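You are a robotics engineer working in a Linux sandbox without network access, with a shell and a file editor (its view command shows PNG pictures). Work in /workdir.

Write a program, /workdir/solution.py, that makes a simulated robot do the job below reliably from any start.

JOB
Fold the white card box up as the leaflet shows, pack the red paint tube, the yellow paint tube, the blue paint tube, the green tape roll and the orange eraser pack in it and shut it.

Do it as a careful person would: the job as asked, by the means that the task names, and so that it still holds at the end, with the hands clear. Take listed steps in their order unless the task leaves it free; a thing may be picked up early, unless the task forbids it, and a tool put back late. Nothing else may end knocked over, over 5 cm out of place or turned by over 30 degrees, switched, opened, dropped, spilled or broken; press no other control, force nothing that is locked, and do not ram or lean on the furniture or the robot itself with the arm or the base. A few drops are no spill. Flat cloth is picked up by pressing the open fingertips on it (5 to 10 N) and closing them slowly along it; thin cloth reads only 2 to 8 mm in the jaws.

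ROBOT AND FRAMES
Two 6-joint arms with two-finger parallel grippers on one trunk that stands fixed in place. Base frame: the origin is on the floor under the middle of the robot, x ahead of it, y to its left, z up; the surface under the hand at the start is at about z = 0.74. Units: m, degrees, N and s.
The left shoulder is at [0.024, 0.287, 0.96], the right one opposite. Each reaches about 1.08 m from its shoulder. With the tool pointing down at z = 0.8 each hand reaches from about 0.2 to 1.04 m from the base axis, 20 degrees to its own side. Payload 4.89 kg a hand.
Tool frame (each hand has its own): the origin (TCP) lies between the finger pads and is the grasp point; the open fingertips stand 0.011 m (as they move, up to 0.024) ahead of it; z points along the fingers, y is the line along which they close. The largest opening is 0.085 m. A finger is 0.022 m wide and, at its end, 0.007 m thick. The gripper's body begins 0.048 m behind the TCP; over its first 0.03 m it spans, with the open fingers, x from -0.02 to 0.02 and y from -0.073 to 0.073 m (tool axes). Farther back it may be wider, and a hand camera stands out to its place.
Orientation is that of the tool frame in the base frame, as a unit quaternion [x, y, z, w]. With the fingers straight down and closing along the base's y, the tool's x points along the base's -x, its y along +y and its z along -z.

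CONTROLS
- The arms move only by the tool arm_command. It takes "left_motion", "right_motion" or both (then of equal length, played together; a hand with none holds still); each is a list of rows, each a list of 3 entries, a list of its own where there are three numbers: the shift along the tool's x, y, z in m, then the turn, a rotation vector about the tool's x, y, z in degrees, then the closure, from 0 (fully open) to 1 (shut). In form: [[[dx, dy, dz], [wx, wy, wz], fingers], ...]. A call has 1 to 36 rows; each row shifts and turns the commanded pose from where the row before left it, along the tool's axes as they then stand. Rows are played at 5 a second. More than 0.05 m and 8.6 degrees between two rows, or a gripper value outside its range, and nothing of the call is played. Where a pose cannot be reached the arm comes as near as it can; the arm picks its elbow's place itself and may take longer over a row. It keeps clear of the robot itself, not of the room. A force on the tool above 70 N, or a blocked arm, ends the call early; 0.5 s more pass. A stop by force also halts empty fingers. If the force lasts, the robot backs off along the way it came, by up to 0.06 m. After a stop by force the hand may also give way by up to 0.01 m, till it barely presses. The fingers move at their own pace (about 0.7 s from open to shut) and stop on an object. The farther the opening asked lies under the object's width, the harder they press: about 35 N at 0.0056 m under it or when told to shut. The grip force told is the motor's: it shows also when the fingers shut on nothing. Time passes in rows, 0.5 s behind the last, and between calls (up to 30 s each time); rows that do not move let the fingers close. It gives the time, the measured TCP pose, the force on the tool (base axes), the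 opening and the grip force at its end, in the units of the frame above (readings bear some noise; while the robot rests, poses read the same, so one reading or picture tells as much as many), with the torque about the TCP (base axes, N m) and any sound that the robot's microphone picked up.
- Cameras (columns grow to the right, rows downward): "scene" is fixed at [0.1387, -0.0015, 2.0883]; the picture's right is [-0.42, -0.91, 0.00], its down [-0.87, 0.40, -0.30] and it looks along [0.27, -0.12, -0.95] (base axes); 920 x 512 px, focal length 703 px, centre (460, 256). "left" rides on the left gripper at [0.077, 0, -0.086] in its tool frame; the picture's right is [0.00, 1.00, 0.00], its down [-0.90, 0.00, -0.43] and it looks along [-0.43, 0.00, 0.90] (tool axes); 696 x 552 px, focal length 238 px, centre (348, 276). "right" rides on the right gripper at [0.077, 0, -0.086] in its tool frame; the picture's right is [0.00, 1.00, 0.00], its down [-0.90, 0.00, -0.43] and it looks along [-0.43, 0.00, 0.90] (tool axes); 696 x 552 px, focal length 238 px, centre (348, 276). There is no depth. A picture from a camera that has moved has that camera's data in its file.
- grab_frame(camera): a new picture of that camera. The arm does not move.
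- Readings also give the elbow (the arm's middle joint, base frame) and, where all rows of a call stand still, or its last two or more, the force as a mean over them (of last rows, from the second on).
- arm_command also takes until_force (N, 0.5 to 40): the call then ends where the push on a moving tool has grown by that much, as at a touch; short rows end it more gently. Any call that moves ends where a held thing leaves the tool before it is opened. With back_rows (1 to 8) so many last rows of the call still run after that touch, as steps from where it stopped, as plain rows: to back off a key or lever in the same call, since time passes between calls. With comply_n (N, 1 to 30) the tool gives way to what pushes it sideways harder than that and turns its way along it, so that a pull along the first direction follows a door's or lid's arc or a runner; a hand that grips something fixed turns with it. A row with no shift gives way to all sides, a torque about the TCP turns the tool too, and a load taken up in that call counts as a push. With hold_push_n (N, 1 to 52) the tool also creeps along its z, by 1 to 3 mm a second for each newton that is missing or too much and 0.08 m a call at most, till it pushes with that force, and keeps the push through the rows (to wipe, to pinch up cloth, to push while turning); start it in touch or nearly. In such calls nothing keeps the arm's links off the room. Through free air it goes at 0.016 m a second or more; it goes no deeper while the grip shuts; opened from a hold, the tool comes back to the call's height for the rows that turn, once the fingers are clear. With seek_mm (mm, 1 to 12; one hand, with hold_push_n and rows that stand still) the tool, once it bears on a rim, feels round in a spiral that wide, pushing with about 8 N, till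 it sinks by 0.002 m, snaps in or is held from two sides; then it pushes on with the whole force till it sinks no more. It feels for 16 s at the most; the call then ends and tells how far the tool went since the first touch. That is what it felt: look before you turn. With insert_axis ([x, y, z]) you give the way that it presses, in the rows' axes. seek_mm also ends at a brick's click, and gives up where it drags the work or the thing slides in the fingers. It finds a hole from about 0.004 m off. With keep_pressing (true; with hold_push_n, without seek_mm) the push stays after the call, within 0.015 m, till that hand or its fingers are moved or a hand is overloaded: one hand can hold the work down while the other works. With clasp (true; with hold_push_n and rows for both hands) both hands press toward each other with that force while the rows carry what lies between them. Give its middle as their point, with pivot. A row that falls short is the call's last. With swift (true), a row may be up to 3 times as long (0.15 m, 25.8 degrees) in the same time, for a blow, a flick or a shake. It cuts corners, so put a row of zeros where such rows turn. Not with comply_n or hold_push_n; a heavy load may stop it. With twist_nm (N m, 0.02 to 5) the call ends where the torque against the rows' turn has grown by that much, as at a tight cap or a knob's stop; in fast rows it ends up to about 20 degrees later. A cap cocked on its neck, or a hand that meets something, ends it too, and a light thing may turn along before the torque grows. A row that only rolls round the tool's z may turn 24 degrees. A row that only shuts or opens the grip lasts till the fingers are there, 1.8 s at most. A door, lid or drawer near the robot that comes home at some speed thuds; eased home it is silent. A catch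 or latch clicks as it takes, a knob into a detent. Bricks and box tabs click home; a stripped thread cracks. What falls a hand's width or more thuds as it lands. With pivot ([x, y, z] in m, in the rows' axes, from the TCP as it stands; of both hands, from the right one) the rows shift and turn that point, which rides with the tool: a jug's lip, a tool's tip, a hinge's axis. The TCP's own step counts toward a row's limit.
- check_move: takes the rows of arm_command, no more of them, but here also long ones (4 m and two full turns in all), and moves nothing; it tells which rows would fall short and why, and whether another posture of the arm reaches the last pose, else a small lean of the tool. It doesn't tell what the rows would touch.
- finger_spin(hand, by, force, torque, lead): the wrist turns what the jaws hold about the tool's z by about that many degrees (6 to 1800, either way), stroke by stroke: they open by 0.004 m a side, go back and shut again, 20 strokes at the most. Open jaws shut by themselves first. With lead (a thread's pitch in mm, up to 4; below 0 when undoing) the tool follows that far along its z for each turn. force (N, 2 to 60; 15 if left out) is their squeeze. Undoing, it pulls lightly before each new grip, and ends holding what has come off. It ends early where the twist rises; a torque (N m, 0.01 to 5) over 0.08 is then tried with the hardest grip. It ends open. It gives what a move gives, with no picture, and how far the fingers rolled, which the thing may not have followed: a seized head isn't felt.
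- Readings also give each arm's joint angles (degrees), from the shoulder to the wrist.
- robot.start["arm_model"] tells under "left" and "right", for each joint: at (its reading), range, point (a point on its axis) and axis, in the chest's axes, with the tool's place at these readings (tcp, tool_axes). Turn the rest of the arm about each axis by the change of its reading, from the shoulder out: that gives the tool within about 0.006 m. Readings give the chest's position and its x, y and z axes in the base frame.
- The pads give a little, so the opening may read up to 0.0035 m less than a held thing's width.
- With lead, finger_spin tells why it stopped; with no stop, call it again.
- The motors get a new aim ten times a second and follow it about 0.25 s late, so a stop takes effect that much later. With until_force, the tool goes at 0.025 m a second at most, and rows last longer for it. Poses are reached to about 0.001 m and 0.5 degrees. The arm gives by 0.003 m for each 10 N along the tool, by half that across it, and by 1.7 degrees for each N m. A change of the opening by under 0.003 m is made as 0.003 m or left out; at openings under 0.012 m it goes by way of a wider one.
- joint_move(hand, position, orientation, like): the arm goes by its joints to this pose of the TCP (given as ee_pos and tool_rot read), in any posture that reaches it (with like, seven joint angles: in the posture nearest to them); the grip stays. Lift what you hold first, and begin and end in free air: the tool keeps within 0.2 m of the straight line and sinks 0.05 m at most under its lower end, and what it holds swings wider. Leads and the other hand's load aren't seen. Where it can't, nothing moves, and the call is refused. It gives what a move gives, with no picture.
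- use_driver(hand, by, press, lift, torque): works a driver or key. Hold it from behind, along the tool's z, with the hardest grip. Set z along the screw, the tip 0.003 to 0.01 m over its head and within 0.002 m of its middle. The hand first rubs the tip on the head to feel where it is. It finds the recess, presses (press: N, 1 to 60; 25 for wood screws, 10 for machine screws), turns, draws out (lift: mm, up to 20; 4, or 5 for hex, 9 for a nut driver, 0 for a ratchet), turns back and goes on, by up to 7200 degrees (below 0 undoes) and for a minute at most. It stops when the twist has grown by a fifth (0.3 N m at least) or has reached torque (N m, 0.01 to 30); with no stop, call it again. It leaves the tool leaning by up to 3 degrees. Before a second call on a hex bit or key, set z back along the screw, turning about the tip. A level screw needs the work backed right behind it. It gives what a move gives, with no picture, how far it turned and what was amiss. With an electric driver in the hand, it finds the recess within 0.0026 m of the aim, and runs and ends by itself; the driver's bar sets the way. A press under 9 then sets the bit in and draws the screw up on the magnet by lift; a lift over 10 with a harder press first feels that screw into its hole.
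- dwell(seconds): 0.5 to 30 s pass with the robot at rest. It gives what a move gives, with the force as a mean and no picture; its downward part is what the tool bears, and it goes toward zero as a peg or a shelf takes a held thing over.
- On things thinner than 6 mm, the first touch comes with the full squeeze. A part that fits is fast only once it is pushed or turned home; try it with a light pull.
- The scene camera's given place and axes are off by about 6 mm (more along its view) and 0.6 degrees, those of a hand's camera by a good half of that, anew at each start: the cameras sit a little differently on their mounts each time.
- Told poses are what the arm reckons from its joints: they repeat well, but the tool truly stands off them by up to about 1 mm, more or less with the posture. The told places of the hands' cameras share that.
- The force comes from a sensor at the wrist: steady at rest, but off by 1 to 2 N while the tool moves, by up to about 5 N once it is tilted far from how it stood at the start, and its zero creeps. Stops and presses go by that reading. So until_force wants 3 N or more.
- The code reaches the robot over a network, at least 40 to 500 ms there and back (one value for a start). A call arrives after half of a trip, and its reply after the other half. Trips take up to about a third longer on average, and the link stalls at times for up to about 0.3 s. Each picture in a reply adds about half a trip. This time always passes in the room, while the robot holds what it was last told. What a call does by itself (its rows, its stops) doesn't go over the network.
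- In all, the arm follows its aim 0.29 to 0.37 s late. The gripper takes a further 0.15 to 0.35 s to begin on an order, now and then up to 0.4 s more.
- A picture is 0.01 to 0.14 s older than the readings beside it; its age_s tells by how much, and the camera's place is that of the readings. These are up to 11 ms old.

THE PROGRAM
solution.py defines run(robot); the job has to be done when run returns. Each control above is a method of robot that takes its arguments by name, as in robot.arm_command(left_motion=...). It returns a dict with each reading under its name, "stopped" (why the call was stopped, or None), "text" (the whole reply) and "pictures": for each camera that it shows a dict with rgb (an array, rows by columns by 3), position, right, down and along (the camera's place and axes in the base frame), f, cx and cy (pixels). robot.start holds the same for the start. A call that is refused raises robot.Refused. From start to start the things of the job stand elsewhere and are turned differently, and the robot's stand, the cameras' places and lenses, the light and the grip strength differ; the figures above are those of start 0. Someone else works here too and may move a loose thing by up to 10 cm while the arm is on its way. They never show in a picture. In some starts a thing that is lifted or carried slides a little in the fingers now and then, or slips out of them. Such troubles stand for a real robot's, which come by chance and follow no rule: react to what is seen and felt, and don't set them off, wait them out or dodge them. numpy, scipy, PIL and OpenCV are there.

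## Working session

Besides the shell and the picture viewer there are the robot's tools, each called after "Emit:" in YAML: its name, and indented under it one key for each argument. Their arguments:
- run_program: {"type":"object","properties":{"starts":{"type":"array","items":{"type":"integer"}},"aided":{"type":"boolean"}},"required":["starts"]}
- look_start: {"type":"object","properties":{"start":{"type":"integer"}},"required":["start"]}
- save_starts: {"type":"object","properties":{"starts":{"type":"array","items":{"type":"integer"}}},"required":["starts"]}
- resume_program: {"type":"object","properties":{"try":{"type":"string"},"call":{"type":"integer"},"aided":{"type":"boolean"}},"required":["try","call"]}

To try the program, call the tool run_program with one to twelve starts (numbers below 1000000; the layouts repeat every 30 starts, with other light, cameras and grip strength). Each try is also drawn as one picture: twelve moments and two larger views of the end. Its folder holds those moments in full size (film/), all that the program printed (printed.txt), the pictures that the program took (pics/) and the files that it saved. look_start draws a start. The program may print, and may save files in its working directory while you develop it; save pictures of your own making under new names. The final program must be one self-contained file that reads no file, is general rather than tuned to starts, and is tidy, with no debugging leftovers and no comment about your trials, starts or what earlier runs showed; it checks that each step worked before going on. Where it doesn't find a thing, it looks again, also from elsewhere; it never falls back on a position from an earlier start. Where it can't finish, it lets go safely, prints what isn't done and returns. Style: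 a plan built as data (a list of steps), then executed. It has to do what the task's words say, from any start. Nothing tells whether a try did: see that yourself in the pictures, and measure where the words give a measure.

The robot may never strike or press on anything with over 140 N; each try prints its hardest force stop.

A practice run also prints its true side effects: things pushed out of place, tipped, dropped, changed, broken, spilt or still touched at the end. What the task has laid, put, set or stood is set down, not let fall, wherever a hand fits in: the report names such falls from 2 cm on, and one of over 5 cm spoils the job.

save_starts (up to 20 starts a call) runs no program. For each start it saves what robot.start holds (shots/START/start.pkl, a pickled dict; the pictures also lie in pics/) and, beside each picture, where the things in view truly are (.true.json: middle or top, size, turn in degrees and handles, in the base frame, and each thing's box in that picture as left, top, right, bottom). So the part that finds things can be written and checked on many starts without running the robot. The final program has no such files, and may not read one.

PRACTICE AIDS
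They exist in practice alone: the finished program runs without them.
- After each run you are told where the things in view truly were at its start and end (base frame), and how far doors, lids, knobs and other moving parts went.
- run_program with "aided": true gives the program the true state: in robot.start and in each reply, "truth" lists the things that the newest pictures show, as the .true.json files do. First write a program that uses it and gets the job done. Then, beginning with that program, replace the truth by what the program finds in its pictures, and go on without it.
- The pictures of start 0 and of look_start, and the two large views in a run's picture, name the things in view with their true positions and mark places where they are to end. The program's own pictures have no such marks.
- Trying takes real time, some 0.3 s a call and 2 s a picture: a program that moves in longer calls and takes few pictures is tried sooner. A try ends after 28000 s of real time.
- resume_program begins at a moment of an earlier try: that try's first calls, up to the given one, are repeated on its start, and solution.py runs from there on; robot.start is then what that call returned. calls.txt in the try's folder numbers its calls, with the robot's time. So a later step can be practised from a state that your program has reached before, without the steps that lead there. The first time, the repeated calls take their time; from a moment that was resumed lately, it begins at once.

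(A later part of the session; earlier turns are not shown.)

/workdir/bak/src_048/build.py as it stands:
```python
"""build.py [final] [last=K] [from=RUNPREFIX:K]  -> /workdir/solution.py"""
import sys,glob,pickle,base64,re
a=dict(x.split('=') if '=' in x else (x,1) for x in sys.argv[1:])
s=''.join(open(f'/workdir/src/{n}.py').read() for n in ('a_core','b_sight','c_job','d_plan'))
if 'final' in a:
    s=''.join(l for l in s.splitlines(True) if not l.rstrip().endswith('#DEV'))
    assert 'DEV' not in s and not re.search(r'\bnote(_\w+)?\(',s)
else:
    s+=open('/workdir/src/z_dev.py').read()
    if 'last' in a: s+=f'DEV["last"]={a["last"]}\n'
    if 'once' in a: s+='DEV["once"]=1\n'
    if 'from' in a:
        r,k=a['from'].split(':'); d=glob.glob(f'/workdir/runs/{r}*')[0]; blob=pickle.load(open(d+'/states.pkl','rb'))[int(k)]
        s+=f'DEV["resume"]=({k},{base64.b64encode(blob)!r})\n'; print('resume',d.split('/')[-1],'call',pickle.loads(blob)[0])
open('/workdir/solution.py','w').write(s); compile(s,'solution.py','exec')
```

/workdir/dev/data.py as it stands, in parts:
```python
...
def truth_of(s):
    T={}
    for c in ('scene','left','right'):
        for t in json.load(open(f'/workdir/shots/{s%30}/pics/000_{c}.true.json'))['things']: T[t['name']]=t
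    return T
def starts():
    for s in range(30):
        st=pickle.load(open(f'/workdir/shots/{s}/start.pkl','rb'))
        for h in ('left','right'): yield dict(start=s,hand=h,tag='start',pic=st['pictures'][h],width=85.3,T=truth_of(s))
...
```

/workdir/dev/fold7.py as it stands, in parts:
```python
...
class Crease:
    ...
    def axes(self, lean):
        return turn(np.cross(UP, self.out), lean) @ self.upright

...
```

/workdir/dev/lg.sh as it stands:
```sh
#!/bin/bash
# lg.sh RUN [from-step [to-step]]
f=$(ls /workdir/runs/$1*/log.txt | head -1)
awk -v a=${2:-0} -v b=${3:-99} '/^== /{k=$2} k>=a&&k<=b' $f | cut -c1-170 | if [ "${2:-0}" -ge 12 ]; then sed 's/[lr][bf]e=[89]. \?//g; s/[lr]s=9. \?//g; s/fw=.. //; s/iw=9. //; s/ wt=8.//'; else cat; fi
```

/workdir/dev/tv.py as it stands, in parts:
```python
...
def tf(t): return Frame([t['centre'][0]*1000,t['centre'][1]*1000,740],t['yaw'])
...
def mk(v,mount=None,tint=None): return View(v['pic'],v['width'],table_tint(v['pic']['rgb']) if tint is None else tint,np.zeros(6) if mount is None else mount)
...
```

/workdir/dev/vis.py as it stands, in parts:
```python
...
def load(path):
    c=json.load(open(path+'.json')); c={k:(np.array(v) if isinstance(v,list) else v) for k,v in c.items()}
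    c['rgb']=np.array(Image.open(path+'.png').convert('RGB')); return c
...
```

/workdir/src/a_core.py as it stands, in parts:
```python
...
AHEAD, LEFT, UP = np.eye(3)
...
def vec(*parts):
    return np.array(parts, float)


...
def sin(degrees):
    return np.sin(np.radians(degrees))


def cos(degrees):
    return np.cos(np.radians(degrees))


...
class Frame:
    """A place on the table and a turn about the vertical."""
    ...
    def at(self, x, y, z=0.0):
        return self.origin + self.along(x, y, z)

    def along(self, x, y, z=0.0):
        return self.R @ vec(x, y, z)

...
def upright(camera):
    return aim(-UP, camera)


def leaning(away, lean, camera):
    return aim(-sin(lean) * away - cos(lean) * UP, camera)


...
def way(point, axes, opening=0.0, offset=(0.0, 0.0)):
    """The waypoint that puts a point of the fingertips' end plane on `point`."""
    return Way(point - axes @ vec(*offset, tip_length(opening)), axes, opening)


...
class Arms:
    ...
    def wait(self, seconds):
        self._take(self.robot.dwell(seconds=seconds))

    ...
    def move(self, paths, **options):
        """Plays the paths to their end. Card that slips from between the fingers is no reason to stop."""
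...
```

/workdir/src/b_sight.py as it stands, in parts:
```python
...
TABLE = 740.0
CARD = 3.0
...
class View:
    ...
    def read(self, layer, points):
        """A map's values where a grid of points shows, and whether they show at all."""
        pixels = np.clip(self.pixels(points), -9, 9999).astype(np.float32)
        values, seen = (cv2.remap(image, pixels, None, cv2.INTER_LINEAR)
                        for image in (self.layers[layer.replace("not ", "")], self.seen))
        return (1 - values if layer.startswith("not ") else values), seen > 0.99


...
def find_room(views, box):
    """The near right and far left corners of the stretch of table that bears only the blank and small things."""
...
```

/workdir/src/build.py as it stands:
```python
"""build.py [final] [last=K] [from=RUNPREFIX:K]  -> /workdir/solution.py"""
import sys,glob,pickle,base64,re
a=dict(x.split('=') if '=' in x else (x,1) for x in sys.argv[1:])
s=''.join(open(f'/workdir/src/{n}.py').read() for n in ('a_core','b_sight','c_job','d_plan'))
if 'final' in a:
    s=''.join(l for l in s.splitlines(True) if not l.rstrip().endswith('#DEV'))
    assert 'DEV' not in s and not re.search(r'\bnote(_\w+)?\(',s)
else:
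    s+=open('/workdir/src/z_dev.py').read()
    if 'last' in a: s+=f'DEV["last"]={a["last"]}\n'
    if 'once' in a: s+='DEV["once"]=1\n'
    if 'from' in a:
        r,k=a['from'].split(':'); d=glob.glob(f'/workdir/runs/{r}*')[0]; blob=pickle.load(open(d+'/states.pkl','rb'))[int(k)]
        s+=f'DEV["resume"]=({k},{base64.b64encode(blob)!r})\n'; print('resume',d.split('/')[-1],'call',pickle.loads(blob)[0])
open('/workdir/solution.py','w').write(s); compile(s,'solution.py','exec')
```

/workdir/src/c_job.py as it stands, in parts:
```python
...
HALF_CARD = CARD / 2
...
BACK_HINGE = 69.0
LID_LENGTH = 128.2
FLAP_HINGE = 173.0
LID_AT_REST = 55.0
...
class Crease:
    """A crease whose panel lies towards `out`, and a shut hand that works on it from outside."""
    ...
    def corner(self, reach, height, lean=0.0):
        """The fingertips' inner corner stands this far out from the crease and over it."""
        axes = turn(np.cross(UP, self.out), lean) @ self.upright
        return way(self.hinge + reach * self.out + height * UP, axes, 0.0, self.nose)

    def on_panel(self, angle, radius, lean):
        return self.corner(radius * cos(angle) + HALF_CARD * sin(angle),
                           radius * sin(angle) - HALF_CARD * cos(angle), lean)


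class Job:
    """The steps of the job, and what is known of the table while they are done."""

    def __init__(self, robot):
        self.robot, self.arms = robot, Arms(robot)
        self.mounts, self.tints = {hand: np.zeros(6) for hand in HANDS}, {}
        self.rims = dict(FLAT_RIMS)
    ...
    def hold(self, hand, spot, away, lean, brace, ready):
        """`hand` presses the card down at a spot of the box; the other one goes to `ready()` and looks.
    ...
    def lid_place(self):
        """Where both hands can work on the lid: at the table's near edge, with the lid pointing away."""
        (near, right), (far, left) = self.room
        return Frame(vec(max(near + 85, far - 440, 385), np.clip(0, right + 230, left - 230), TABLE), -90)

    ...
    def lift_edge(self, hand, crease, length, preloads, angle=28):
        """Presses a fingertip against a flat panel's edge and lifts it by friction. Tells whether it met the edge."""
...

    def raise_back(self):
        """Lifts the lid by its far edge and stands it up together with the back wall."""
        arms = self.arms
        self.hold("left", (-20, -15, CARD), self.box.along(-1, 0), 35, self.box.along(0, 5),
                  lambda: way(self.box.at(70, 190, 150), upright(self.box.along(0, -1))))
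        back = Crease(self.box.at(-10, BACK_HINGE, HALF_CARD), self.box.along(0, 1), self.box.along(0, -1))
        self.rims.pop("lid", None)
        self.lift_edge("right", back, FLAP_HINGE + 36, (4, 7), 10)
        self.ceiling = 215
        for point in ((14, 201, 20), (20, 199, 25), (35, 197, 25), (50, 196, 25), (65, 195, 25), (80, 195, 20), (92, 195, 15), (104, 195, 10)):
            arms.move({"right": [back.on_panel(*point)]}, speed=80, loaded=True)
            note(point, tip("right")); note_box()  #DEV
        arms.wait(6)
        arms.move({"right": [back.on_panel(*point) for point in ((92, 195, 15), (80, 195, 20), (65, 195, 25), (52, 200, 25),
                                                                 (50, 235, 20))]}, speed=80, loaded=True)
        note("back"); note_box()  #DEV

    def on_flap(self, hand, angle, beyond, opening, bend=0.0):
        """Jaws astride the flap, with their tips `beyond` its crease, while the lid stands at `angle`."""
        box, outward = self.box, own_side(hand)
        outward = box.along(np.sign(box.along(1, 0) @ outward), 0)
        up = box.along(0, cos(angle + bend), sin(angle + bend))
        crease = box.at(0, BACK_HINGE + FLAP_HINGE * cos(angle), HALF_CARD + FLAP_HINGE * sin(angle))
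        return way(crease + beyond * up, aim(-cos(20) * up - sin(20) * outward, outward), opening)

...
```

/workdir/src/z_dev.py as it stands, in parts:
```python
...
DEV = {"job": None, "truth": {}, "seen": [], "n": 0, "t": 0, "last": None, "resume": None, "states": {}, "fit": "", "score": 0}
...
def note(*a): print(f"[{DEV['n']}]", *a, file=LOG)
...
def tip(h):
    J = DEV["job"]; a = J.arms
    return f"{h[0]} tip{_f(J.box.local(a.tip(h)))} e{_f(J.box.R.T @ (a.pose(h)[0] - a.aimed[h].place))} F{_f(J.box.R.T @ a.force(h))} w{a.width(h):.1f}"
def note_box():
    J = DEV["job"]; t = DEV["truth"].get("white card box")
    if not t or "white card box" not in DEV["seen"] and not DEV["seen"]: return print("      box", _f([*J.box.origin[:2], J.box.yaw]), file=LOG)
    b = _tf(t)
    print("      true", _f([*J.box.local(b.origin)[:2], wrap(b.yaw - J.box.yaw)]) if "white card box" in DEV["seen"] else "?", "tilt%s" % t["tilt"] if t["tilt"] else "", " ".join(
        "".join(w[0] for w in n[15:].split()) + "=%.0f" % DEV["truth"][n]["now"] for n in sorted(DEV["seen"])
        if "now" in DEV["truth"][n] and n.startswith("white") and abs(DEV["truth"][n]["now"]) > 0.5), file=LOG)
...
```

View /workdir/pics/leaf.png

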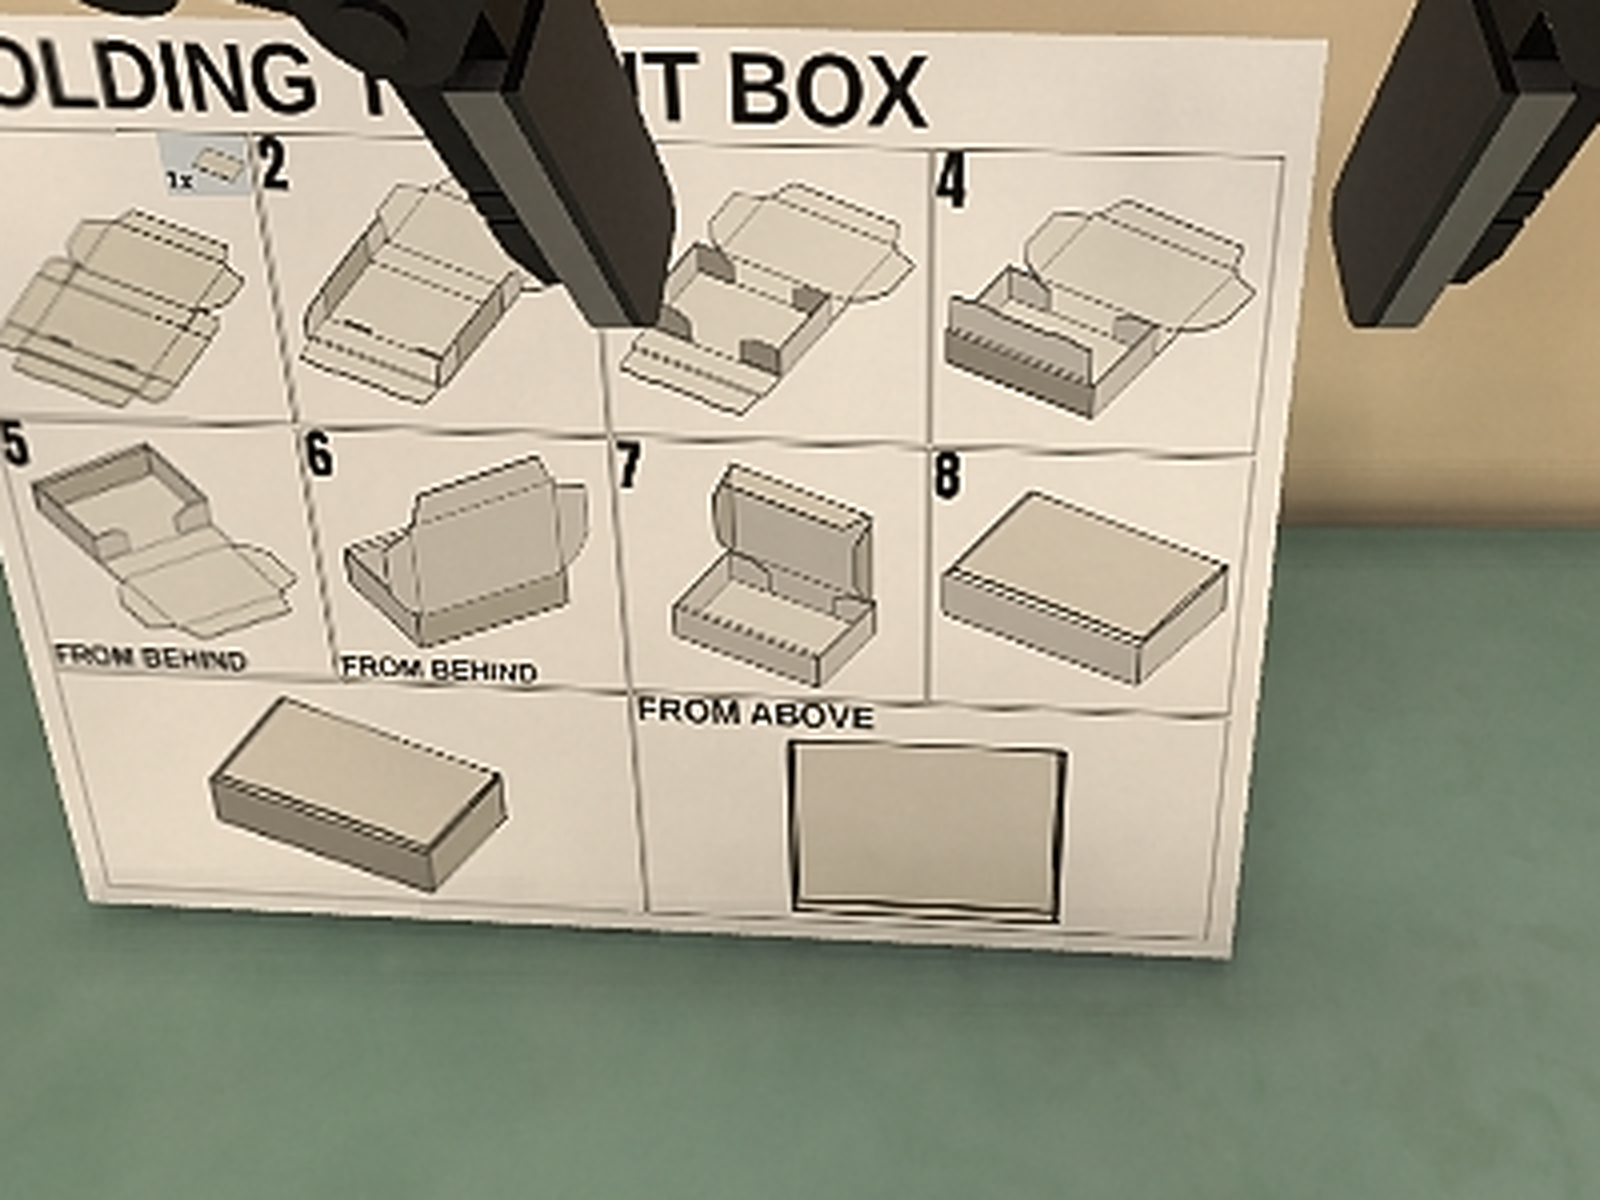

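View /workdir/runs/049_start8/film/09_294s.png

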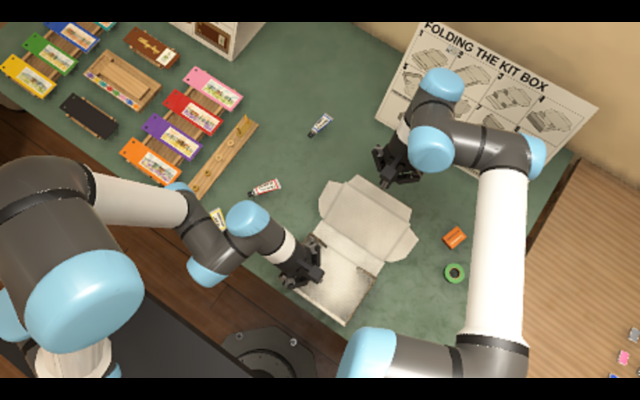

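```bash
cd /workdir
python3 - <<'E'
import re
p='/workdir/src/c_job.py'; s=open(p).read()
a=s.index("    def raise_back(self):"); b=s.index("    def on_flap(self")
s=s[:a]+'''    def raise_back(self):
        """Pries the lid ajar, gets under its far edge and stands it up together with the back wall."""
        arms = self.arms
        self.hold("left", (-20, -18, CARD), self.box.along(-1, 0), 35, self.box.along(0, 4),
                  lambda: way(self.box.at(70, 190, 150), upright(self.box.along(0, -1))))
        back, lid = (Crease(self.box.at(-10, y, HALF_CARD), self.box.along(0, 1), self.box.along(0, -1))
                     for y in (BACK_HINGE, LID_HINGE))
        self.rims.pop("lid", None)
        self.ceiling = 215
        if self.lift_edge("right", lid, 164.2, (3.5, 4), 30):
            arms.move({"right": [lid.on_panel(30, 160.2, 9)] * 10 + [lid.on_panel(30, 172, 9)]}, speed=60, loaded=True)
        note("ajar", tip("right")); note_box()  #DEV
        arms.move({"right": [lid.corner(180, 60, 20), lid.corner(172, 5, 35)]}, speed=120)
        note("ajar", tip("right")); note_box()  #DEV
        swing = [back.carrying(angle, 206.5) for angle in np.linspace(6, 104, 15)]
        for w in swing:
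            arms.move({"right": [w]}, speed=80, loaded=True)
            note(tip("right")); note_box()  #DEV
        arms.wait(6)
        arms.move({"right": swing[:5:-1] + [back.carrying(45, 240)]}, speed=100, loaded=True)
        note("back"); note_box()  #DEV

'''+s[b:]
s=s.replace('''radius * sin(angle) - HALF_CARD * cos(angle), lean)

''','''radius * sin(angle) - HALF_CARD * cos(angle), lean)

    def carrying(self, angle, length):
        """The panel's far edge rides on the finger's flank; once the panel is steep, the fingertips are behind it."""
        lean = np.interp(angle, (55, 100), (35, 15))
        flank = max(angle, 90 - lean)
        return self.corner(length * cos(angle) - 18 * cos(flank), length * sin(angle) - 18 * sin(flank), lean)

''',1)
s=s.replace("LID_LENGTH = 128.2\n","LID_HINGE = 113.8\nLID_LENGTH = 128.2\n")
open(p,'w').write(s)
E
grep -n "truth" src/z_dev.py | head -3; python3 - <<'E'
import json,glob
t=json.load(open(sorted(glob.glob('/workdir/shots/8/pics/*scene.true.json'))[0]))
for x in (t if isinstance(t,list) else t.get('things',t)): 
    if 'box' in x['name']: print(x['name'], {k:v for k,v in x.items() if k in('now','range','centre','size')})
E
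python3 src/build.py once last=14 from=049:13
```

```text
6:DEV = {"job": None, "truth": {}, "seen": [], "n": 0, "t": 0, "last": None, "resume": None, "states": {}, "fit": "", "score": 0}
12:        DEV["seen"] = [t["name"] for t in rep.get("truth") or []]
13:        DEV["truth"].update({t["name"]: t for t in rep.get("truth") or []}); DEV["t"] = rep.get("time", DEV["t"])
white card box {'centre': [0.532, -0.016, 0.741], 'size': [0.193, 0.138, 0.003]}
white card box inside {'size': [0.166, 0.101]}
white card box right lid wing {'centre': [0.707, -0.134, 0.741], 'now': 0.0}
white card box right back ear {'centre': [0.617, -0.14, 0.741], 'now': 0.0}
white card box left back ear {'centre': [0.629, 0.098, 0.741], 'now': 0.0}
white card box left side {'centre': [0.538, 0.103, 0.741], 'now': 0.0}
resume 049_start8 call 126
```

Emit:
resume_program:
  try: "049_start8"
  call: 126
  aided: true

```text
start 8: the program crashed; ended at 300 s after 14 calls; force stops 0; side effects: none; picture: runs/050_start8/film.png
truly, at the start (base frame, m): white card box middle [0.532, -0.016, 0.741], turned -93.0 degrees; red paint tube middle [0.536, 0.268, 0.75], turned 150.0 degrees; white card box inside top [0.533, -0.016, 0.743], turned -93.0 degrees; yellow paint tube middle [0.399, 0.303, 0.75], turned -117.0 degrees; blue paint tube middle [0.766, 0.25, 0.75], turned 175.0 degrees; green tape roll middle [0.626, -0.249, 0.749], turned -163.0 degrees; orange eraser pack middle [0.704, -0.205, 0.749], turned 163.0 degrees; brass post bar middle [0.642, 0.412, 0.778], turned -90.0 degrees; leather washer middle [0.585, 0.412, 0.758], turned 90.0 degrees; white card box right lid wing middle [0.707, -0.134, 0.741], turned to 0.0 degrees (shut 90.0, open 0.0);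 white card box right back ear middle [0.617, -0.14, 0.741], turned to 0.0 degrees (shut 90.0, open 0.0); leather washer middle [0.535, 0.412, 0.758], turned 90.0 degrees; fittings board middle [0.545, 0.412, 0.749], turned -90.0 degrees; white card box left back ear middle [0.629, 0.098, 0.741], turned to 0.0 degrees (shut 90.0, open 0.0); brass thumb nut middle [0.485, 0.412, 0.754], turned 90.0 degrees; white card box left side middle [0.538, 0.103, 0.741], turned to 0.0 degrees (shut 90.0, open 0.0)
truly, at the end (base frame, m): white card box middle [0.439, 0.001, 0.742], turned -90.0 degrees; red paint tube middle [0.536, 0.268, 0.75], turned 150.0 degrees; white card box inside top [0.441, 0.001, 0.743], turned -90.0 degrees; yellow paint tube middle [0.399, 0.303, 0.75], turned -117.0 degrees; blue paint tube middle [0.766, 0.25, 0.75], turned 175.0 degrees; green tape roll middle [0.626, -0.249, 0.749], turned -163.0 degrees; orange eraser pack middle [0.704, -0.205, 0.749], turned 163.0 degrees; white card box wall top middle [0.373, 0.001, 0.787], turned to 84.3 degrees (shut 90.0, open 0.0); white card box lid flap middle [0.699, 0.001, 0.756], turned to 1.0 degrees (shut 90.0, open 0.0); white card box inner wall middle [0.377, 0.001, 0.765], turned to 94.7 degrees (shut 90.0, open 0.0); white card box front wall middle [0.37, 0.001, 0.764], turned to 89.4 degrees (shut 90.0, open 0.0); white card box left side middle [0.439, 0.097, 0.764], turned to 90.7 degrees (shut 90.0, open 0.0); white card box left back ear middle [0.503, 0.072, 0.764], turned to 94.5 degrees (shut 90.0, open 0.0); white card box right side middle [0.439, -0.095, 0.764], turned to 90.4 degrees (shut 90.0, open 0.0); white card box right back ear middle [0.503, -0.07, 0.764], turned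 to 94.0 degrees (shut 90.0, open 0.0); white card box back wall middle [0.531, 0.001, 0.742], turned to -0.0 degrees (shut 90.0, open 0.0)
truly, parts that move: white card box right lid wing turns from 90 (shut) to 0 (open) degrees: 0 at the start, 0 to 0 on the way, 0 at the end; white card box right back ear turns from 90 (shut) to 0 (open) degrees: 0 at the start, 0 to 94 on the way, 94 at the end; white card box left back ear turns from 90 (shut) to 0 (open) degrees: 0 at the start, 0 to 94.5 on the way, 94.5 at the end; white card box left side turns from 90 (shut) to 0 (open) degrees: 0 at the start, 0 to 90.7 on the way, 90.7 at the end; white card box right side turns from 90 (shut) to 0 (open) degrees: 90.4 at the start, 90.4 to 90.4 on the way, 90.4 at the end; white card box inner wall turns from 90 (shut) to 0 (open) degrees: 94.6 at the start, 94.6 to 96 on the way, 94.7 at the end; white card box wall top turns from 90 (shut) to 0 (open) degrees: 84.5 at the start, 84.3 to 84.5 on the way, 84.3 at the end; white card box front wall turns from 90 (shut) to 0 (open) degrees: 89.4 at the start, 89.4 to 89.5 on the way, 89.4 at the end
stand the back wall and the lid up: a move was stopped: out of reach
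Traceback (most recent call last):
  File "solution.py", line 1275, in carry_out
    step.action(job, *step.arguments)
    ~~~~~~~~~~~^^^^^^^^^^^^^^^^^^^^^^
  File "solution.py", line 1030, in raise_back
    arms.move({"right": [lid.corner(180, 60, 20), lid.corner(172, 5, 35)]}, speed=120)
    ~~~~~~~~~^^^^^^^^^^^^^^^^^^^^^^^^^^^^^^^^^^^^^^^^^^^^^^^^^^^^^^^^^^^^^^^^^^^^^^^^^
  File "solution.py", line 229, in move
    require(not stop, f"a move was stopped: {stop}")
    ~~~~~~~^^^^^^^^^^^^^^^^^^^^^^^^^^^^^^^^^^^^^^^^^
  File "solution.py", line 28, in require
    raise Setback(complaint)
<run_path>.Setback: a move was stopped: out of reach

During handling of the above exception, another exception occurred:

Traceback (most recent call last):
  File "solution.py", line 1291, in run
    if not carry_out(job, step):
           ~~~~~~~~~^^^^^^^^^^^
  File "solution.py", line 1281, in carry_out
    job.let_go()
    ~~~~~~~~~~^^
  File "solution.py", line 755, in let_go
    self.rise()
    ~~~~~~~~~^^
  File "solution.py", line 712, in rise
    self.arms.move(paths, loaded=True)
    ~~~~~~~~~~~~~~^^^^^^^^^^^^^^^^^^^^
  File "solution.py", line 229, in move
    require(not stop, f"a move was stopped: {stop}")
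    ~~~~~~~^^^^^^^^^^^^^^^^^^^^^^^^^^^^^^^^^^^^^^^^^
  File "solution.py", line 28, in require
    raise Setback(complaint)
<run_path>.Setback: a move was stopped: out of reach
```

```bash
cd /workdir && dev/lg.sh 050 12 | tail -14; tail -4 runs/050*/calls.txt | cut -c1-400; python3 - <<'E'
import pickle
s=pickle.load(open('/workdir/shots/8/start.pkl','rb'))
for h in ('right',):
    m=s['arm_model'][h]; print(m)
print([k for k in s])
E
```

```text
[129] sight n79/83 eig11 bare0.00 bloat0.40 rms0.47
      true (0.8 -0.4 0.3) 
[132] hold left l tip(-11.1 -18.2 8.7) e(0.4 0.3 11.2) F(-1.9 -5.6 31.4) w0.0
[134] sight n79/83 eig11 bare0.00 bloat0.68 rms0.37
      true (0.7 -0.7 0.3) 
[136] feel 3.5 r tip(-9.6 289.6 0.6) e(0.5 3.9 1.1) F(-0.9 11.0 0.1) w0.0
[136] hinge [-10.  114.2   1.5]
[137] first r tip(-9.3 268.1 82.2) e(0.7 3.3 3.6) F(2.0 9.3 3.0) w0.0
      true (0.7 -0.7 0.3)  bw=4 l=25 lf=4
[138] ajar r tip(-9.8 275.5 85.3) e(0.3 0.8 0.8) F(0.0 0.0 -1.0) w0.0
      true (0.7 -0.7 0.3)  lf=1
[139] !!  right hand out of reach, approached as far as the arm can: row 4 (row 4: joint 3 at its end (1 is at the shoulder); short by 0.006 m and 2.0 degrees)
[139] FAILED a move was stopped: out of reach
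[140] !!  right hand out of reach, approached as far as the arm can: row 2 (row 2: joint 3 at its end (1 is at the shoulder); short by 0.034 m and 0.0 degrees)
137 292.9 s arm_command
138 296.7 s arm_command
139 298.4 s arm_command
140 299.5 s arm_command
{'at': [4.85, 23.64, 0.0, 81.45, 105.1, 89.98, 4.82], 'range': [[-170.0, 170.0], [-95.0, 112.0], [0.0, 0.0], [2.0, 164.0], [-66.0, 273.0], [-170.0, 170.0], [-175.0, 175.0]], 'point': [[0.06, -0.42, 0.0], [0.0483, -0.2825, 0.0], [0.0483, -0.2825, 0.0], [0.2292, -0.3986, 0.3893], [0.6064, -0.3667, 0.2873], [0.5956, -0.2401, 0.2873], [0.6953, -0.2316, 0.1873]], 'axis': [[0.0, 0.0, 1.0], [-0.0845, 0.9964, 0.0], [0.0, 0.0, 0.0], [-0.0845, 0.9964, 0.0], [0.0845, -0.9964, 0.0], [-0.9964, -0.0845, -0.0002], [0.0001, 0.0003, -1.0]], 'slides': [False, False, False, False, False, False, False], 'tcp': [0.6953, -0.2316, 0.0452], 'tool_axes': [[-1.0, -0.0005, -0.0001], [-0.0005, 1.0, 0.0003], [0.0001, 0.0003, -1.0]]}
['stopped', 'text', 'time', 'left_ee_pos', 'left_tool_rot', 'left_contact_force', 'left_torque', 'left_width', 'left_finger_force', 'left_joint angles', 'left_elbow', 'right_ee_pos', 'right_tool_rot', 'right_contact_force', 'right_torque', 'right_width', 'right_finger_force', 'right_joint angles', 'right_elbow', 'chest position', 'chest axes', 'pictures', 'arm_model']
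```

```bash
cd /workdir && cat dev/data.py | head -40; cat dev/tv.py | head -30; cat > dev/reach.py <<'E'
import numpy as np
def ik(hand, place, axes):
    """(reach margin mm, joint4 point, wrist centre, joint5 angle from 90)"""
    s = 1 if hand == 'right' else -1
    base = np.array([60., -420. * s, 960.]); z = axes[:, 2]
    W = place - 242 * z; d = W - base; r = np.hypot(*d[:2])
    q1 = np.arctan2(d[1], d[0]) - s * np.arcsin(134 / r)
    u = np.array([np.cos(q1), np.sin(q1), 0]); v = np.array([-np.sin(q1), np.cos(q1), 0])
    a5 = np.cross(z, v); a5 /= np.linalg.norm(a5)
    P = W - 100 * a5; e = P - base
    return 816.5 - np.hypot(e @ u, e[2]), P, W, np.degrees(np.arcsin(z @ v))
E
```

```text
import pickle,glob,json,numpy as np
def truth_of(s):
    T={}
    for c in ('scene','left','right'):
        for t in json.load(open(f'/workdir/shots/{s%30}/pics/000_{c}.true.json'))['things']: T[t['name']]=t
    return T
def starts():
    for s in range(30):
        st=pickle.load(open(f'/workdir/shots/{s}/start.pkl','rb'))
        for h in ('left','right'): yield dict(start=s,hand=h,tag='start',pic=st['pictures'][h],width=85.3,T=truth_of(s))
def views():
    for d in sorted(glob.glob('/workdir/runs/*/views.pkl')):
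        s=int(d.split('start')[1].split('/')[0])
        for v in pickle.load(open(d,'rb')):
            T=truth_of(s); T.update({t['name']:t for t in v['truth'] or []}); v.update(start=s,T=T,run=d.split('/')[-2]); yield v
import sys,time; sys.path.insert(0,'/workdir/dev')
from data import *
DEV={}
exec(open('/workdir/src/a_core.py').read()+open('/workdir/src/b_sight.py').read())
np.set_printoptions(precision=1,suppress=True,linewidth=170)
def tf(t): return Frame([t['centre'][0]*1000,t['centre'][1]*1000,740],t['yaw'])
def err(a,b,sym=360):
    if a is None: return None
    return np.r_[b.local(a.origin)[:2], wrap((a.yaw-b.yaw)*360/sym)*sym/360 if sym else 0]
def mk(v,mount=None,tint=None): return View(v['pic'],v['width'],table_tint(v['pic']['rgb']) if tint is None else tint,np.zeros(6) if mount is None else mount)
def sheet(ims,cols=3,sc=0.66,out='/workdir/pics/m.png'):
    from PIL import Image
    ims=[np.dstack([np.clip(i*255,0,255).astype(np.uint8)]*3) if i.ndim==2 else i for i in ims]
    ims=[cv2.resize(i,None,fx=sc,fy=sc,interpolation=cv2.INTER_AREA if sc<1 else cv2.INTER_CUBIC) for i in ims]
    while len(ims)%cols: ims.append(np.zeros_like(ims[0]))
    Image.fromarray(np.vstack([np.hstack(ims[i:i+cols]) for i in range(0,len(ims),cols)])).save(out)
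def draw(v,rgb,rims,box,reach=3):
    im=(rgb*(0.5+0.5*v.seen[...,None])).astype(np.uint8).copy()
    for p in v.pixels(box.world(rim_points(v,rims,box)[0])): cv2.circle(im,tuple(np.int32(np.clip(p,-99,999)+.5)),1,(255,0,0),-1)
    for p in find_edges(v,rims,box,reach)[2]: cv2.circle(im,tuple(np.int32(p+.5)),0,(0,0,255),-1)
    return im
def loadpic(path):
    from PIL import Image
    c=json.load(open(path[:-4]+'.json')); c['rgb']=np.array(Image.open(path).convert('RGB')); return c
```

```bash
cd /workdir && cat > /tmp/r1.py <<'E'
from tv import *
from reach import ik
S=list(starts())
for s in range(30):
    vs=[mk(v) for v in S if v['start']==s]; T=truth_of(s); b=tf(T['white card box'])
    room=find_room(vs,b); print(s, np.round([*b.origin[:2],b.yaw]).astype(int), room.ravel().astype(int), end=' | ' if s%2==0 else '\n')
for bx in (400,470,545):
  for by in (0,-60):
    box=Frame(vec(bx,by,740),-90); out=[]
    for x,lean in ((-10,0),(-10,10),(50,0),(50,10),(50,20)):
        ax=leaning(AHEAD,lean,-AHEAD); w=way(box.at(x,292,0 if lean==0 else 80),ax); out.append(round(ik('right',w.place,w.axes)[0]))
    print(bx,by,out)
E
cd dev && PYTHONPATH=. python3 /tmp/r1.py
```

```text
Traceback (most recent call last):
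  File "/tmp/r1.py", line 1, in <module>
    from tv import *
  File "/workdir/dev/tv.py", line 4, in <module>
    exec(open('/workdir/src/a_core.py').read()+open('/workdir/src/b_sight.py').read())
    ~~~~^^^^^^^^^^^^^^^^^^^^^^^^^^^^^^^^^^^^^^^^^^^^^^^^^^^^^^^^^^^^^^^^^^^^^^^^^^^^^^
  File "<string>", line 8, in <module>
ModuleNotFoundError: No module named 'cv2'
```

```bash
cd /workdir/dev && PYTHONPATH=/workdir/dev:$PYTHONPATH python3 /tmp/r1.py
```

```text
0 [ 572 -122  109] [ 296 -458  680  222] | 1 [630 -17 -91] [ 442 -357  890  351]
2 [464 -31 -91] [ 300 -351  828  -35] | 3 [594 -84 -95] [ 398 -440  902  -88]
4 [534  71 -56] [ 302 -301  830   67] | 5 [500  29 -81] [ 448 -355  764   25]
6 [ 495  140 -104] [ 339 -256  759  484] | 7 [ 568 -110 -114] [ 384 -458  740  286]
8 [532 -16 -93] [ 464 -352  872  -20] | 9 [645 111  64] [ 441 -261  821  483]
10 [570 140 -77] [ 398 -196  910  136] | 11 [563 -37 -94] [ 383 -453  871  -41]
12 [ 562   51 -108] [ 454 -321  862   47] | 13 [511  -4 -94] [ 435 -308  899   -8]
14 [672  92 -82] [ 488 -260  884  488] | 15 [583  29 -71] [ 395 -335  847   25]
16 [634 -46 -93] [ 494 -362  886  386] | 17 [ 543   -2 -119] [ 399 -354  823   -6]
18 [ 659  -42 -113] [ 451 -378  975  -46] | 19 [466  11 -90] [ 342 -353  758  383]
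20 [ 486  -94 -104] [ 358 -402  826  -98] | 21 [641 149  18] [ 401 -243  829  145]
22 [ 521   19 -102] [ 481 -305  821   15] | 23 [499 -91 -89] [ 335 -399  675  337]
24 [639  29 -12] [ 399 -255  771  349] | 25 [487  86 -85] [ 299 -250  671  382]
26 [678  50 -91] [ 494 -302  958  138] | 27 [ 531  110 -121] [ 303 -254  807  106]
28 [ 556   77 -100] [ 440 -255  804  429] | 29 [627  48  79] [ 399 -352  727  384]
400 0 [162, 110, 195, 140, 96]
400 -60 [195, 140, 224, 167, 121]
470 0 [103, 50, 133, 78, 33]
470 -60 [133, 78, 159, 103, 56]
545 0 [37, -15, 65, 11, -35]
545 -60 [65, 11, 89, 33, -14]
```

```bash
cd /workdir
python3 - <<'E'
p='/workdir/src/c_job.py'; s=open(p).read()
a=s.index("    def raise_back(self):"); b=s.index("    def on_flap(self")
s=s[:a]+'''    def raise_back(self):
        """Pries the lid ajar, takes its far edge on a finger's flank and stands it up with the back wall."""
        arms = self.arms
        self.hold("left", (48, -18, CARD), self.box.along(-1, 0), 35, self.box.along(0, 4),
                  lambda: way(self.box.at(130, 190, 150), upright(self.box.along(0, -1))))
        back, lid = (Crease(self.box.at(52, y, HALF_CARD), self.box.along(0, 1), self.box.along(0, -1))
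                     for y in (BACK_HINGE, LID_HINGE))
        self.rims.pop("lid", None)
        self.ceiling = 215
        if self.lift_edge("right", lid, 164.2, (3.5, 4), 30):
            arms.move({"right": [lid.on_panel(30, 160.2, 9)] * 8 + [lid.on_panel(28, 170, 5)]}, speed=60, loaded=True)
        arms.move({"right": [lid.corner(172, 60), lid.corner(170, 6)]}, speed=120)
        note("ajar", tip("right")); note_box()  #DEV
        swing = [back.carrying(angle, 204) for angle in np.linspace(6, 104, 15)]
        for w in swing:
            arms.move({"right": [w]}, speed=80, loaded=True)
            note(tip("right")); note_box()  #DEV
        arms.wait(6)
        arms.move({"right": swing[:5:-1] + [back.carrying(45, 235)]}, speed=100, loaded=True)
        note("back"); note_box()  #DEV

'''+s[b:]
s=s.replace('''        lean = np.interp(angle, (55, 100), (35, 15))
        flank = max(angle, 90 - lean)
''','''        lean = np.interp(angle, (10, 70), (0, 20))
        flank = max(angle, 90 - lean)
''')
s=s.replace("vec(max(near + 85, far - 440, 385), np.clip(0, right + 230, left - 230), TABLE)","vec(max(near + 85, min(far - 380, 450)), np.clip(-50, right + 200, left - 230), TABLE)")
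open(p,'w').write(s)
p='/workdir/src/z_dev.py'; s=open(p).read()
s=s.replace('''def note_box():
    J = DEV["job"];''','''def note_box(scene=False):
    J = DEV["job"]
    if scene: J.robot.grab_frame(camera="scene")
    J = DEV["job"];''')
open(p,'w').write(s)
E
python3 src/build.py once last=14 from=049:13
```

```text
resume 049_start8 call 126
```

Emit:
resume_program:
  try: "049_start8"
  call: 126
  aided: true

```text
start 8: the program ran to its end; ended at 325 s after 30 calls; force stops 0; side effects: kit box is still touched; picture: runs/051_start8/film.png
truly, at the start (base frame, m): white card box middle [0.532, -0.016, 0.741], turned -93.0 degrees; red paint tube middle [0.536, 0.268, 0.75], turned 150.0 degrees; white card box inside top [0.533, -0.016, 0.743], turned -93.0 degrees; yellow paint tube middle [0.399, 0.303, 0.75], turned -117.0 degrees; blue paint tube middle [0.766, 0.25, 0.75], turned 175.0 degrees; green tape roll middle [0.626, -0.249, 0.749], turned -163.0 degrees; orange eraser pack middle [0.704, -0.205, 0.749], turned 163.0 degrees; brass post bar middle [0.642, 0.412, 0.778], turned -90.0 degrees; leather washer middle [0.585, 0.412, 0.758], turned 90.0 degrees; white card box right lid wing middle [0.707, -0.134, 0.741], turned to 0.0 degrees (shut 90.0, open 0.0); white card box right back ear middle [0.617, -0.14, 0.741], turned to 0.0 degrees (shut 90.0, open 0.0); leather washer middle [0.535, 0.412, 0.758], turned 90.0 degrees; fittings board middle [0.545, 0.412, 0.749], turned -90.0 degrees; white card box left back ear middle [0.629, 0.098, 0.741], turned to 0.0 degrees (shut 90.0, open 0.0); brass thumb nut middle [0.485, 0.412, 0.754], turned 90.0 degrees; white card box left side middle [0.538, 0.103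, 0.741], turned to 0.0 degrees (shut 90.0, open 0.0)
truly, at the end (base frame, m): white card box middle [0.439, 0.001, 0.741], turned -90.0 degrees; red paint tube middle [0.536, 0.268, 0.75], turned 150.0 degrees; white card box inside top [0.441, 0.001, 0.743], turned -90.0 degrees; yellow paint tube middle [0.399, 0.303, 0.75], turned -117.0 degrees; blue paint tube middle [0.766, 0.25, 0.75], turned 175.0 degrees; green tape roll middle [0.626, -0.249, 0.749], turned -163.0 degrees; orange eraser pack middle [0.704, -0.205, 0.749], turned 163.0 degrees; white card box right side middle [0.44, -0.096, 0.764], turned to 90.4 degrees (shut 90.0, open 0.0); white card box inner wall middle [0.377, 0.001, 0.765], turned to 94.7 degrees (shut 90.0, open 0.0); white card box front wall middle [0.37, 0.001, 0.764], turned to 89.4 degrees (shut 90.0, open 0.0); white card box wall top middle [0.373, 0.001, 0.787], turned to 84.3 degrees (shut 90.0, open 0.0); white card box lid flap middle [0.625, 0.001, 0.888], turned to 1.5 degrees (shut 90.0, open 0.0); white card box right back ear middle [0.503, -0.07, 0.764], turned to 94.0 degrees (shut 90.0, open 0.0); white card box back wall middle [0.528, 0.001, 0.753], turned to 30.3 degrees (shut 90.0, open 0.0); white card box left side middle [0.439, 0.097, 0.764], turned to 90.7 degrees (shut 90.0, open 0.0); white card box left back ear middle [0.503, 0.071, 0.764], turned to 94.5 degrees (shut 90.0, open 0.0)
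truly, parts that move: white card box right lid wing turns from 90 (shut) to 0 (open) degrees: 0 at the start, 0 to 0 on the way, 0 at the end; white card box right back ear turns from 90 (shut) to 0 (open) degrees: 0 at the start, 0 to 94 on the way, 94 at the end; white card box left back ear turns from 90 (shut) to 0 (open) degrees: 0 at the start, 0 to 94.5 on the way, 94.5 at the end; white card box left side turns from 90 (shut) to 0 (open) degrees: 0 at the start, 0 to 90.7 on the way, 90.7 at the end; white card box wall top turns from 90 (shut) to 0 (open) degrees: 84.3 at the start, 84.3 to 84.3 on the way, 84.3 at the end; white card box inner wall turns from 90 (shut) to 0 (open) degrees: 94.7 at the start, 94.7 to 94.7 on the way, 94.7 at the end; white card box front wall turns from 90 (shut) to 0 (open) degrees: 89.4 at the start, 89.4 to 89.4 on the way, 89.4 at the end; white card box right side turns from 90 (shut) to 0 (open) degrees: 90.4 at the start, 90.4 to 90.4 on the way, 90.4 at the end
```

```bash
cd /workdir && dev/lg.sh 051 12 | tail -42
```

```text
      true (0.6 -0.6 0.3) 
[132] hold left l tip(57.5 -17.9 8.7) e(0.1 -0.1 11.2) F(-1.4 -5.4 29.0) w0.0
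[134] sight n96/96 eig16 bare0.00 bloat0.33 rms0.34
      true (0.8 -0.8 0.3) 
[136] feel 3.5 r tip(52.2 289.5 0.5) e(0.2 3.7 1.0) F(-0.8 15.7 -0.1) w0.0
[136] hinge [ 52.  114.    1.5]
[137] first r tip(52.5 267.5 81.5) e(0.5 3.0 2.9) F(0.6 10.2 3.5) w0.0
      true (0.8 -0.8 0.3)  l=29 lf=4
[139] ajar r tip(51.8 295.2 8.0) e(-0.2 0.1 0.5) F(0.1 0.2 -0.4) w0.0
      true (0.8 -0.8 0.3)  l=8 lf=1
[140] r tip(51.5 287.8 7.4) e(-0.5 4.7 2.6) F(-0.6 13.6 1.6) w0.0
      true (0.8 -0.8 0.3)  l=8 lf=1
[141] r tip(51.7 282.2 31.9) e(-0.1 3.5 2.7) F(0.2 9.7 1.9) w0.0
      true (0.8 -0.8 0.3)  l=17
[142] r tip(51.6 273.1 54.6) e(-0.3 2.2 2.0) F(-1.0 6.2 1.5) w0.0
      true (0.8 -0.8 0.3)  bw=1 l=24 lf=1
[143] r tip(51.7 261.7 76.6) e(-0.2 1.6 1.5) F(0.3 4.6 1.1) w0.0
      true (0.8 -0.8 0.3)  bw=5 l=28 lf=2
[144] r tip(52.0 246.9 96.6) e(0.0 0.4 0.4) F(0.6 2.3 -0.1) w0.0
      true (0.8 -0.8 0.3)  bw=11 l=30 lf=2
[145] r tip(52.2 230.3 115.5) e(0.2 -0.3 -0.2) F(0.3 1.4 -1.1) w0.0
      true (0.8 -0.8 0.3)  bw=15 l=33 lf=2
[146] r tip(52.0 212.8 132.9) e(0.0 0.4 -0.2) F(0.7 1.5 -1.1) w0.0
      true (0.8 -0.8 0.3)  bw=19 l=37 lf=2
[147] r tip(52.5 191.6 148.7) e(0.6 -0.4 0.3) F(0.2 1.4 -0.9) w0.0
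      true (0.8 -0.8 0.3)  bw=24 l=39 lf=2
[148] r tip(52.2 169.5 161.5) e(0.3 -0.5 0.3) F(0.6 1.1 -0.9) w0.0
      true (0.8 -0.8 0.3)  bw=28 l=42 lf=2
[149] r tip(52.4 146.9 171.4) e(0.5 0.4 0.1) F(0.3 1.3 -1.1) w0.0
      true (0.8 -0.8 0.3)  bw=35 l=44 lf=2
[150] r tip(52.9 124.9 178.1) e(0.8 0.5 -0.1) F(-0.1 1.5 -0.1) w0.0
      true (0.8 -0.8 0.3)  bw=40 l=46 lf=2
[151] r tip(52.7 102.5 182.3) e(0.7 0.3 0.0) F(1.1 1.7 -0.1) w0.0
      true (0.8 -0.8 0.3)  bw=45 l=48 lf=2
[152] r tip(53.0 79.3 183.9) e(1.0 -0.1 0.2) F(0.2 1.6 0.0) w0.0
      true (0.8 -0.8 0.3)  bw=51 l=50 lf=2
[153] r tip(52.8 56.6 181.8) e(0.9 -0.1 -0.5) F(0.2 1.6 0.0) w0.0
      true (0.8 -0.8 0.3)  bw=56 l=52 lf=2
[154] r tip(52.8 34.3 177.5) e(0.8 -0.1 -0.7) F(-0.1 1.0 0.1) w0.0
      true (0.8 -0.8 0.3)  bw=62 l=53 lf=2
[156] back
      true (0.8 -0.8 0.3)  bw=30 lf=2
```

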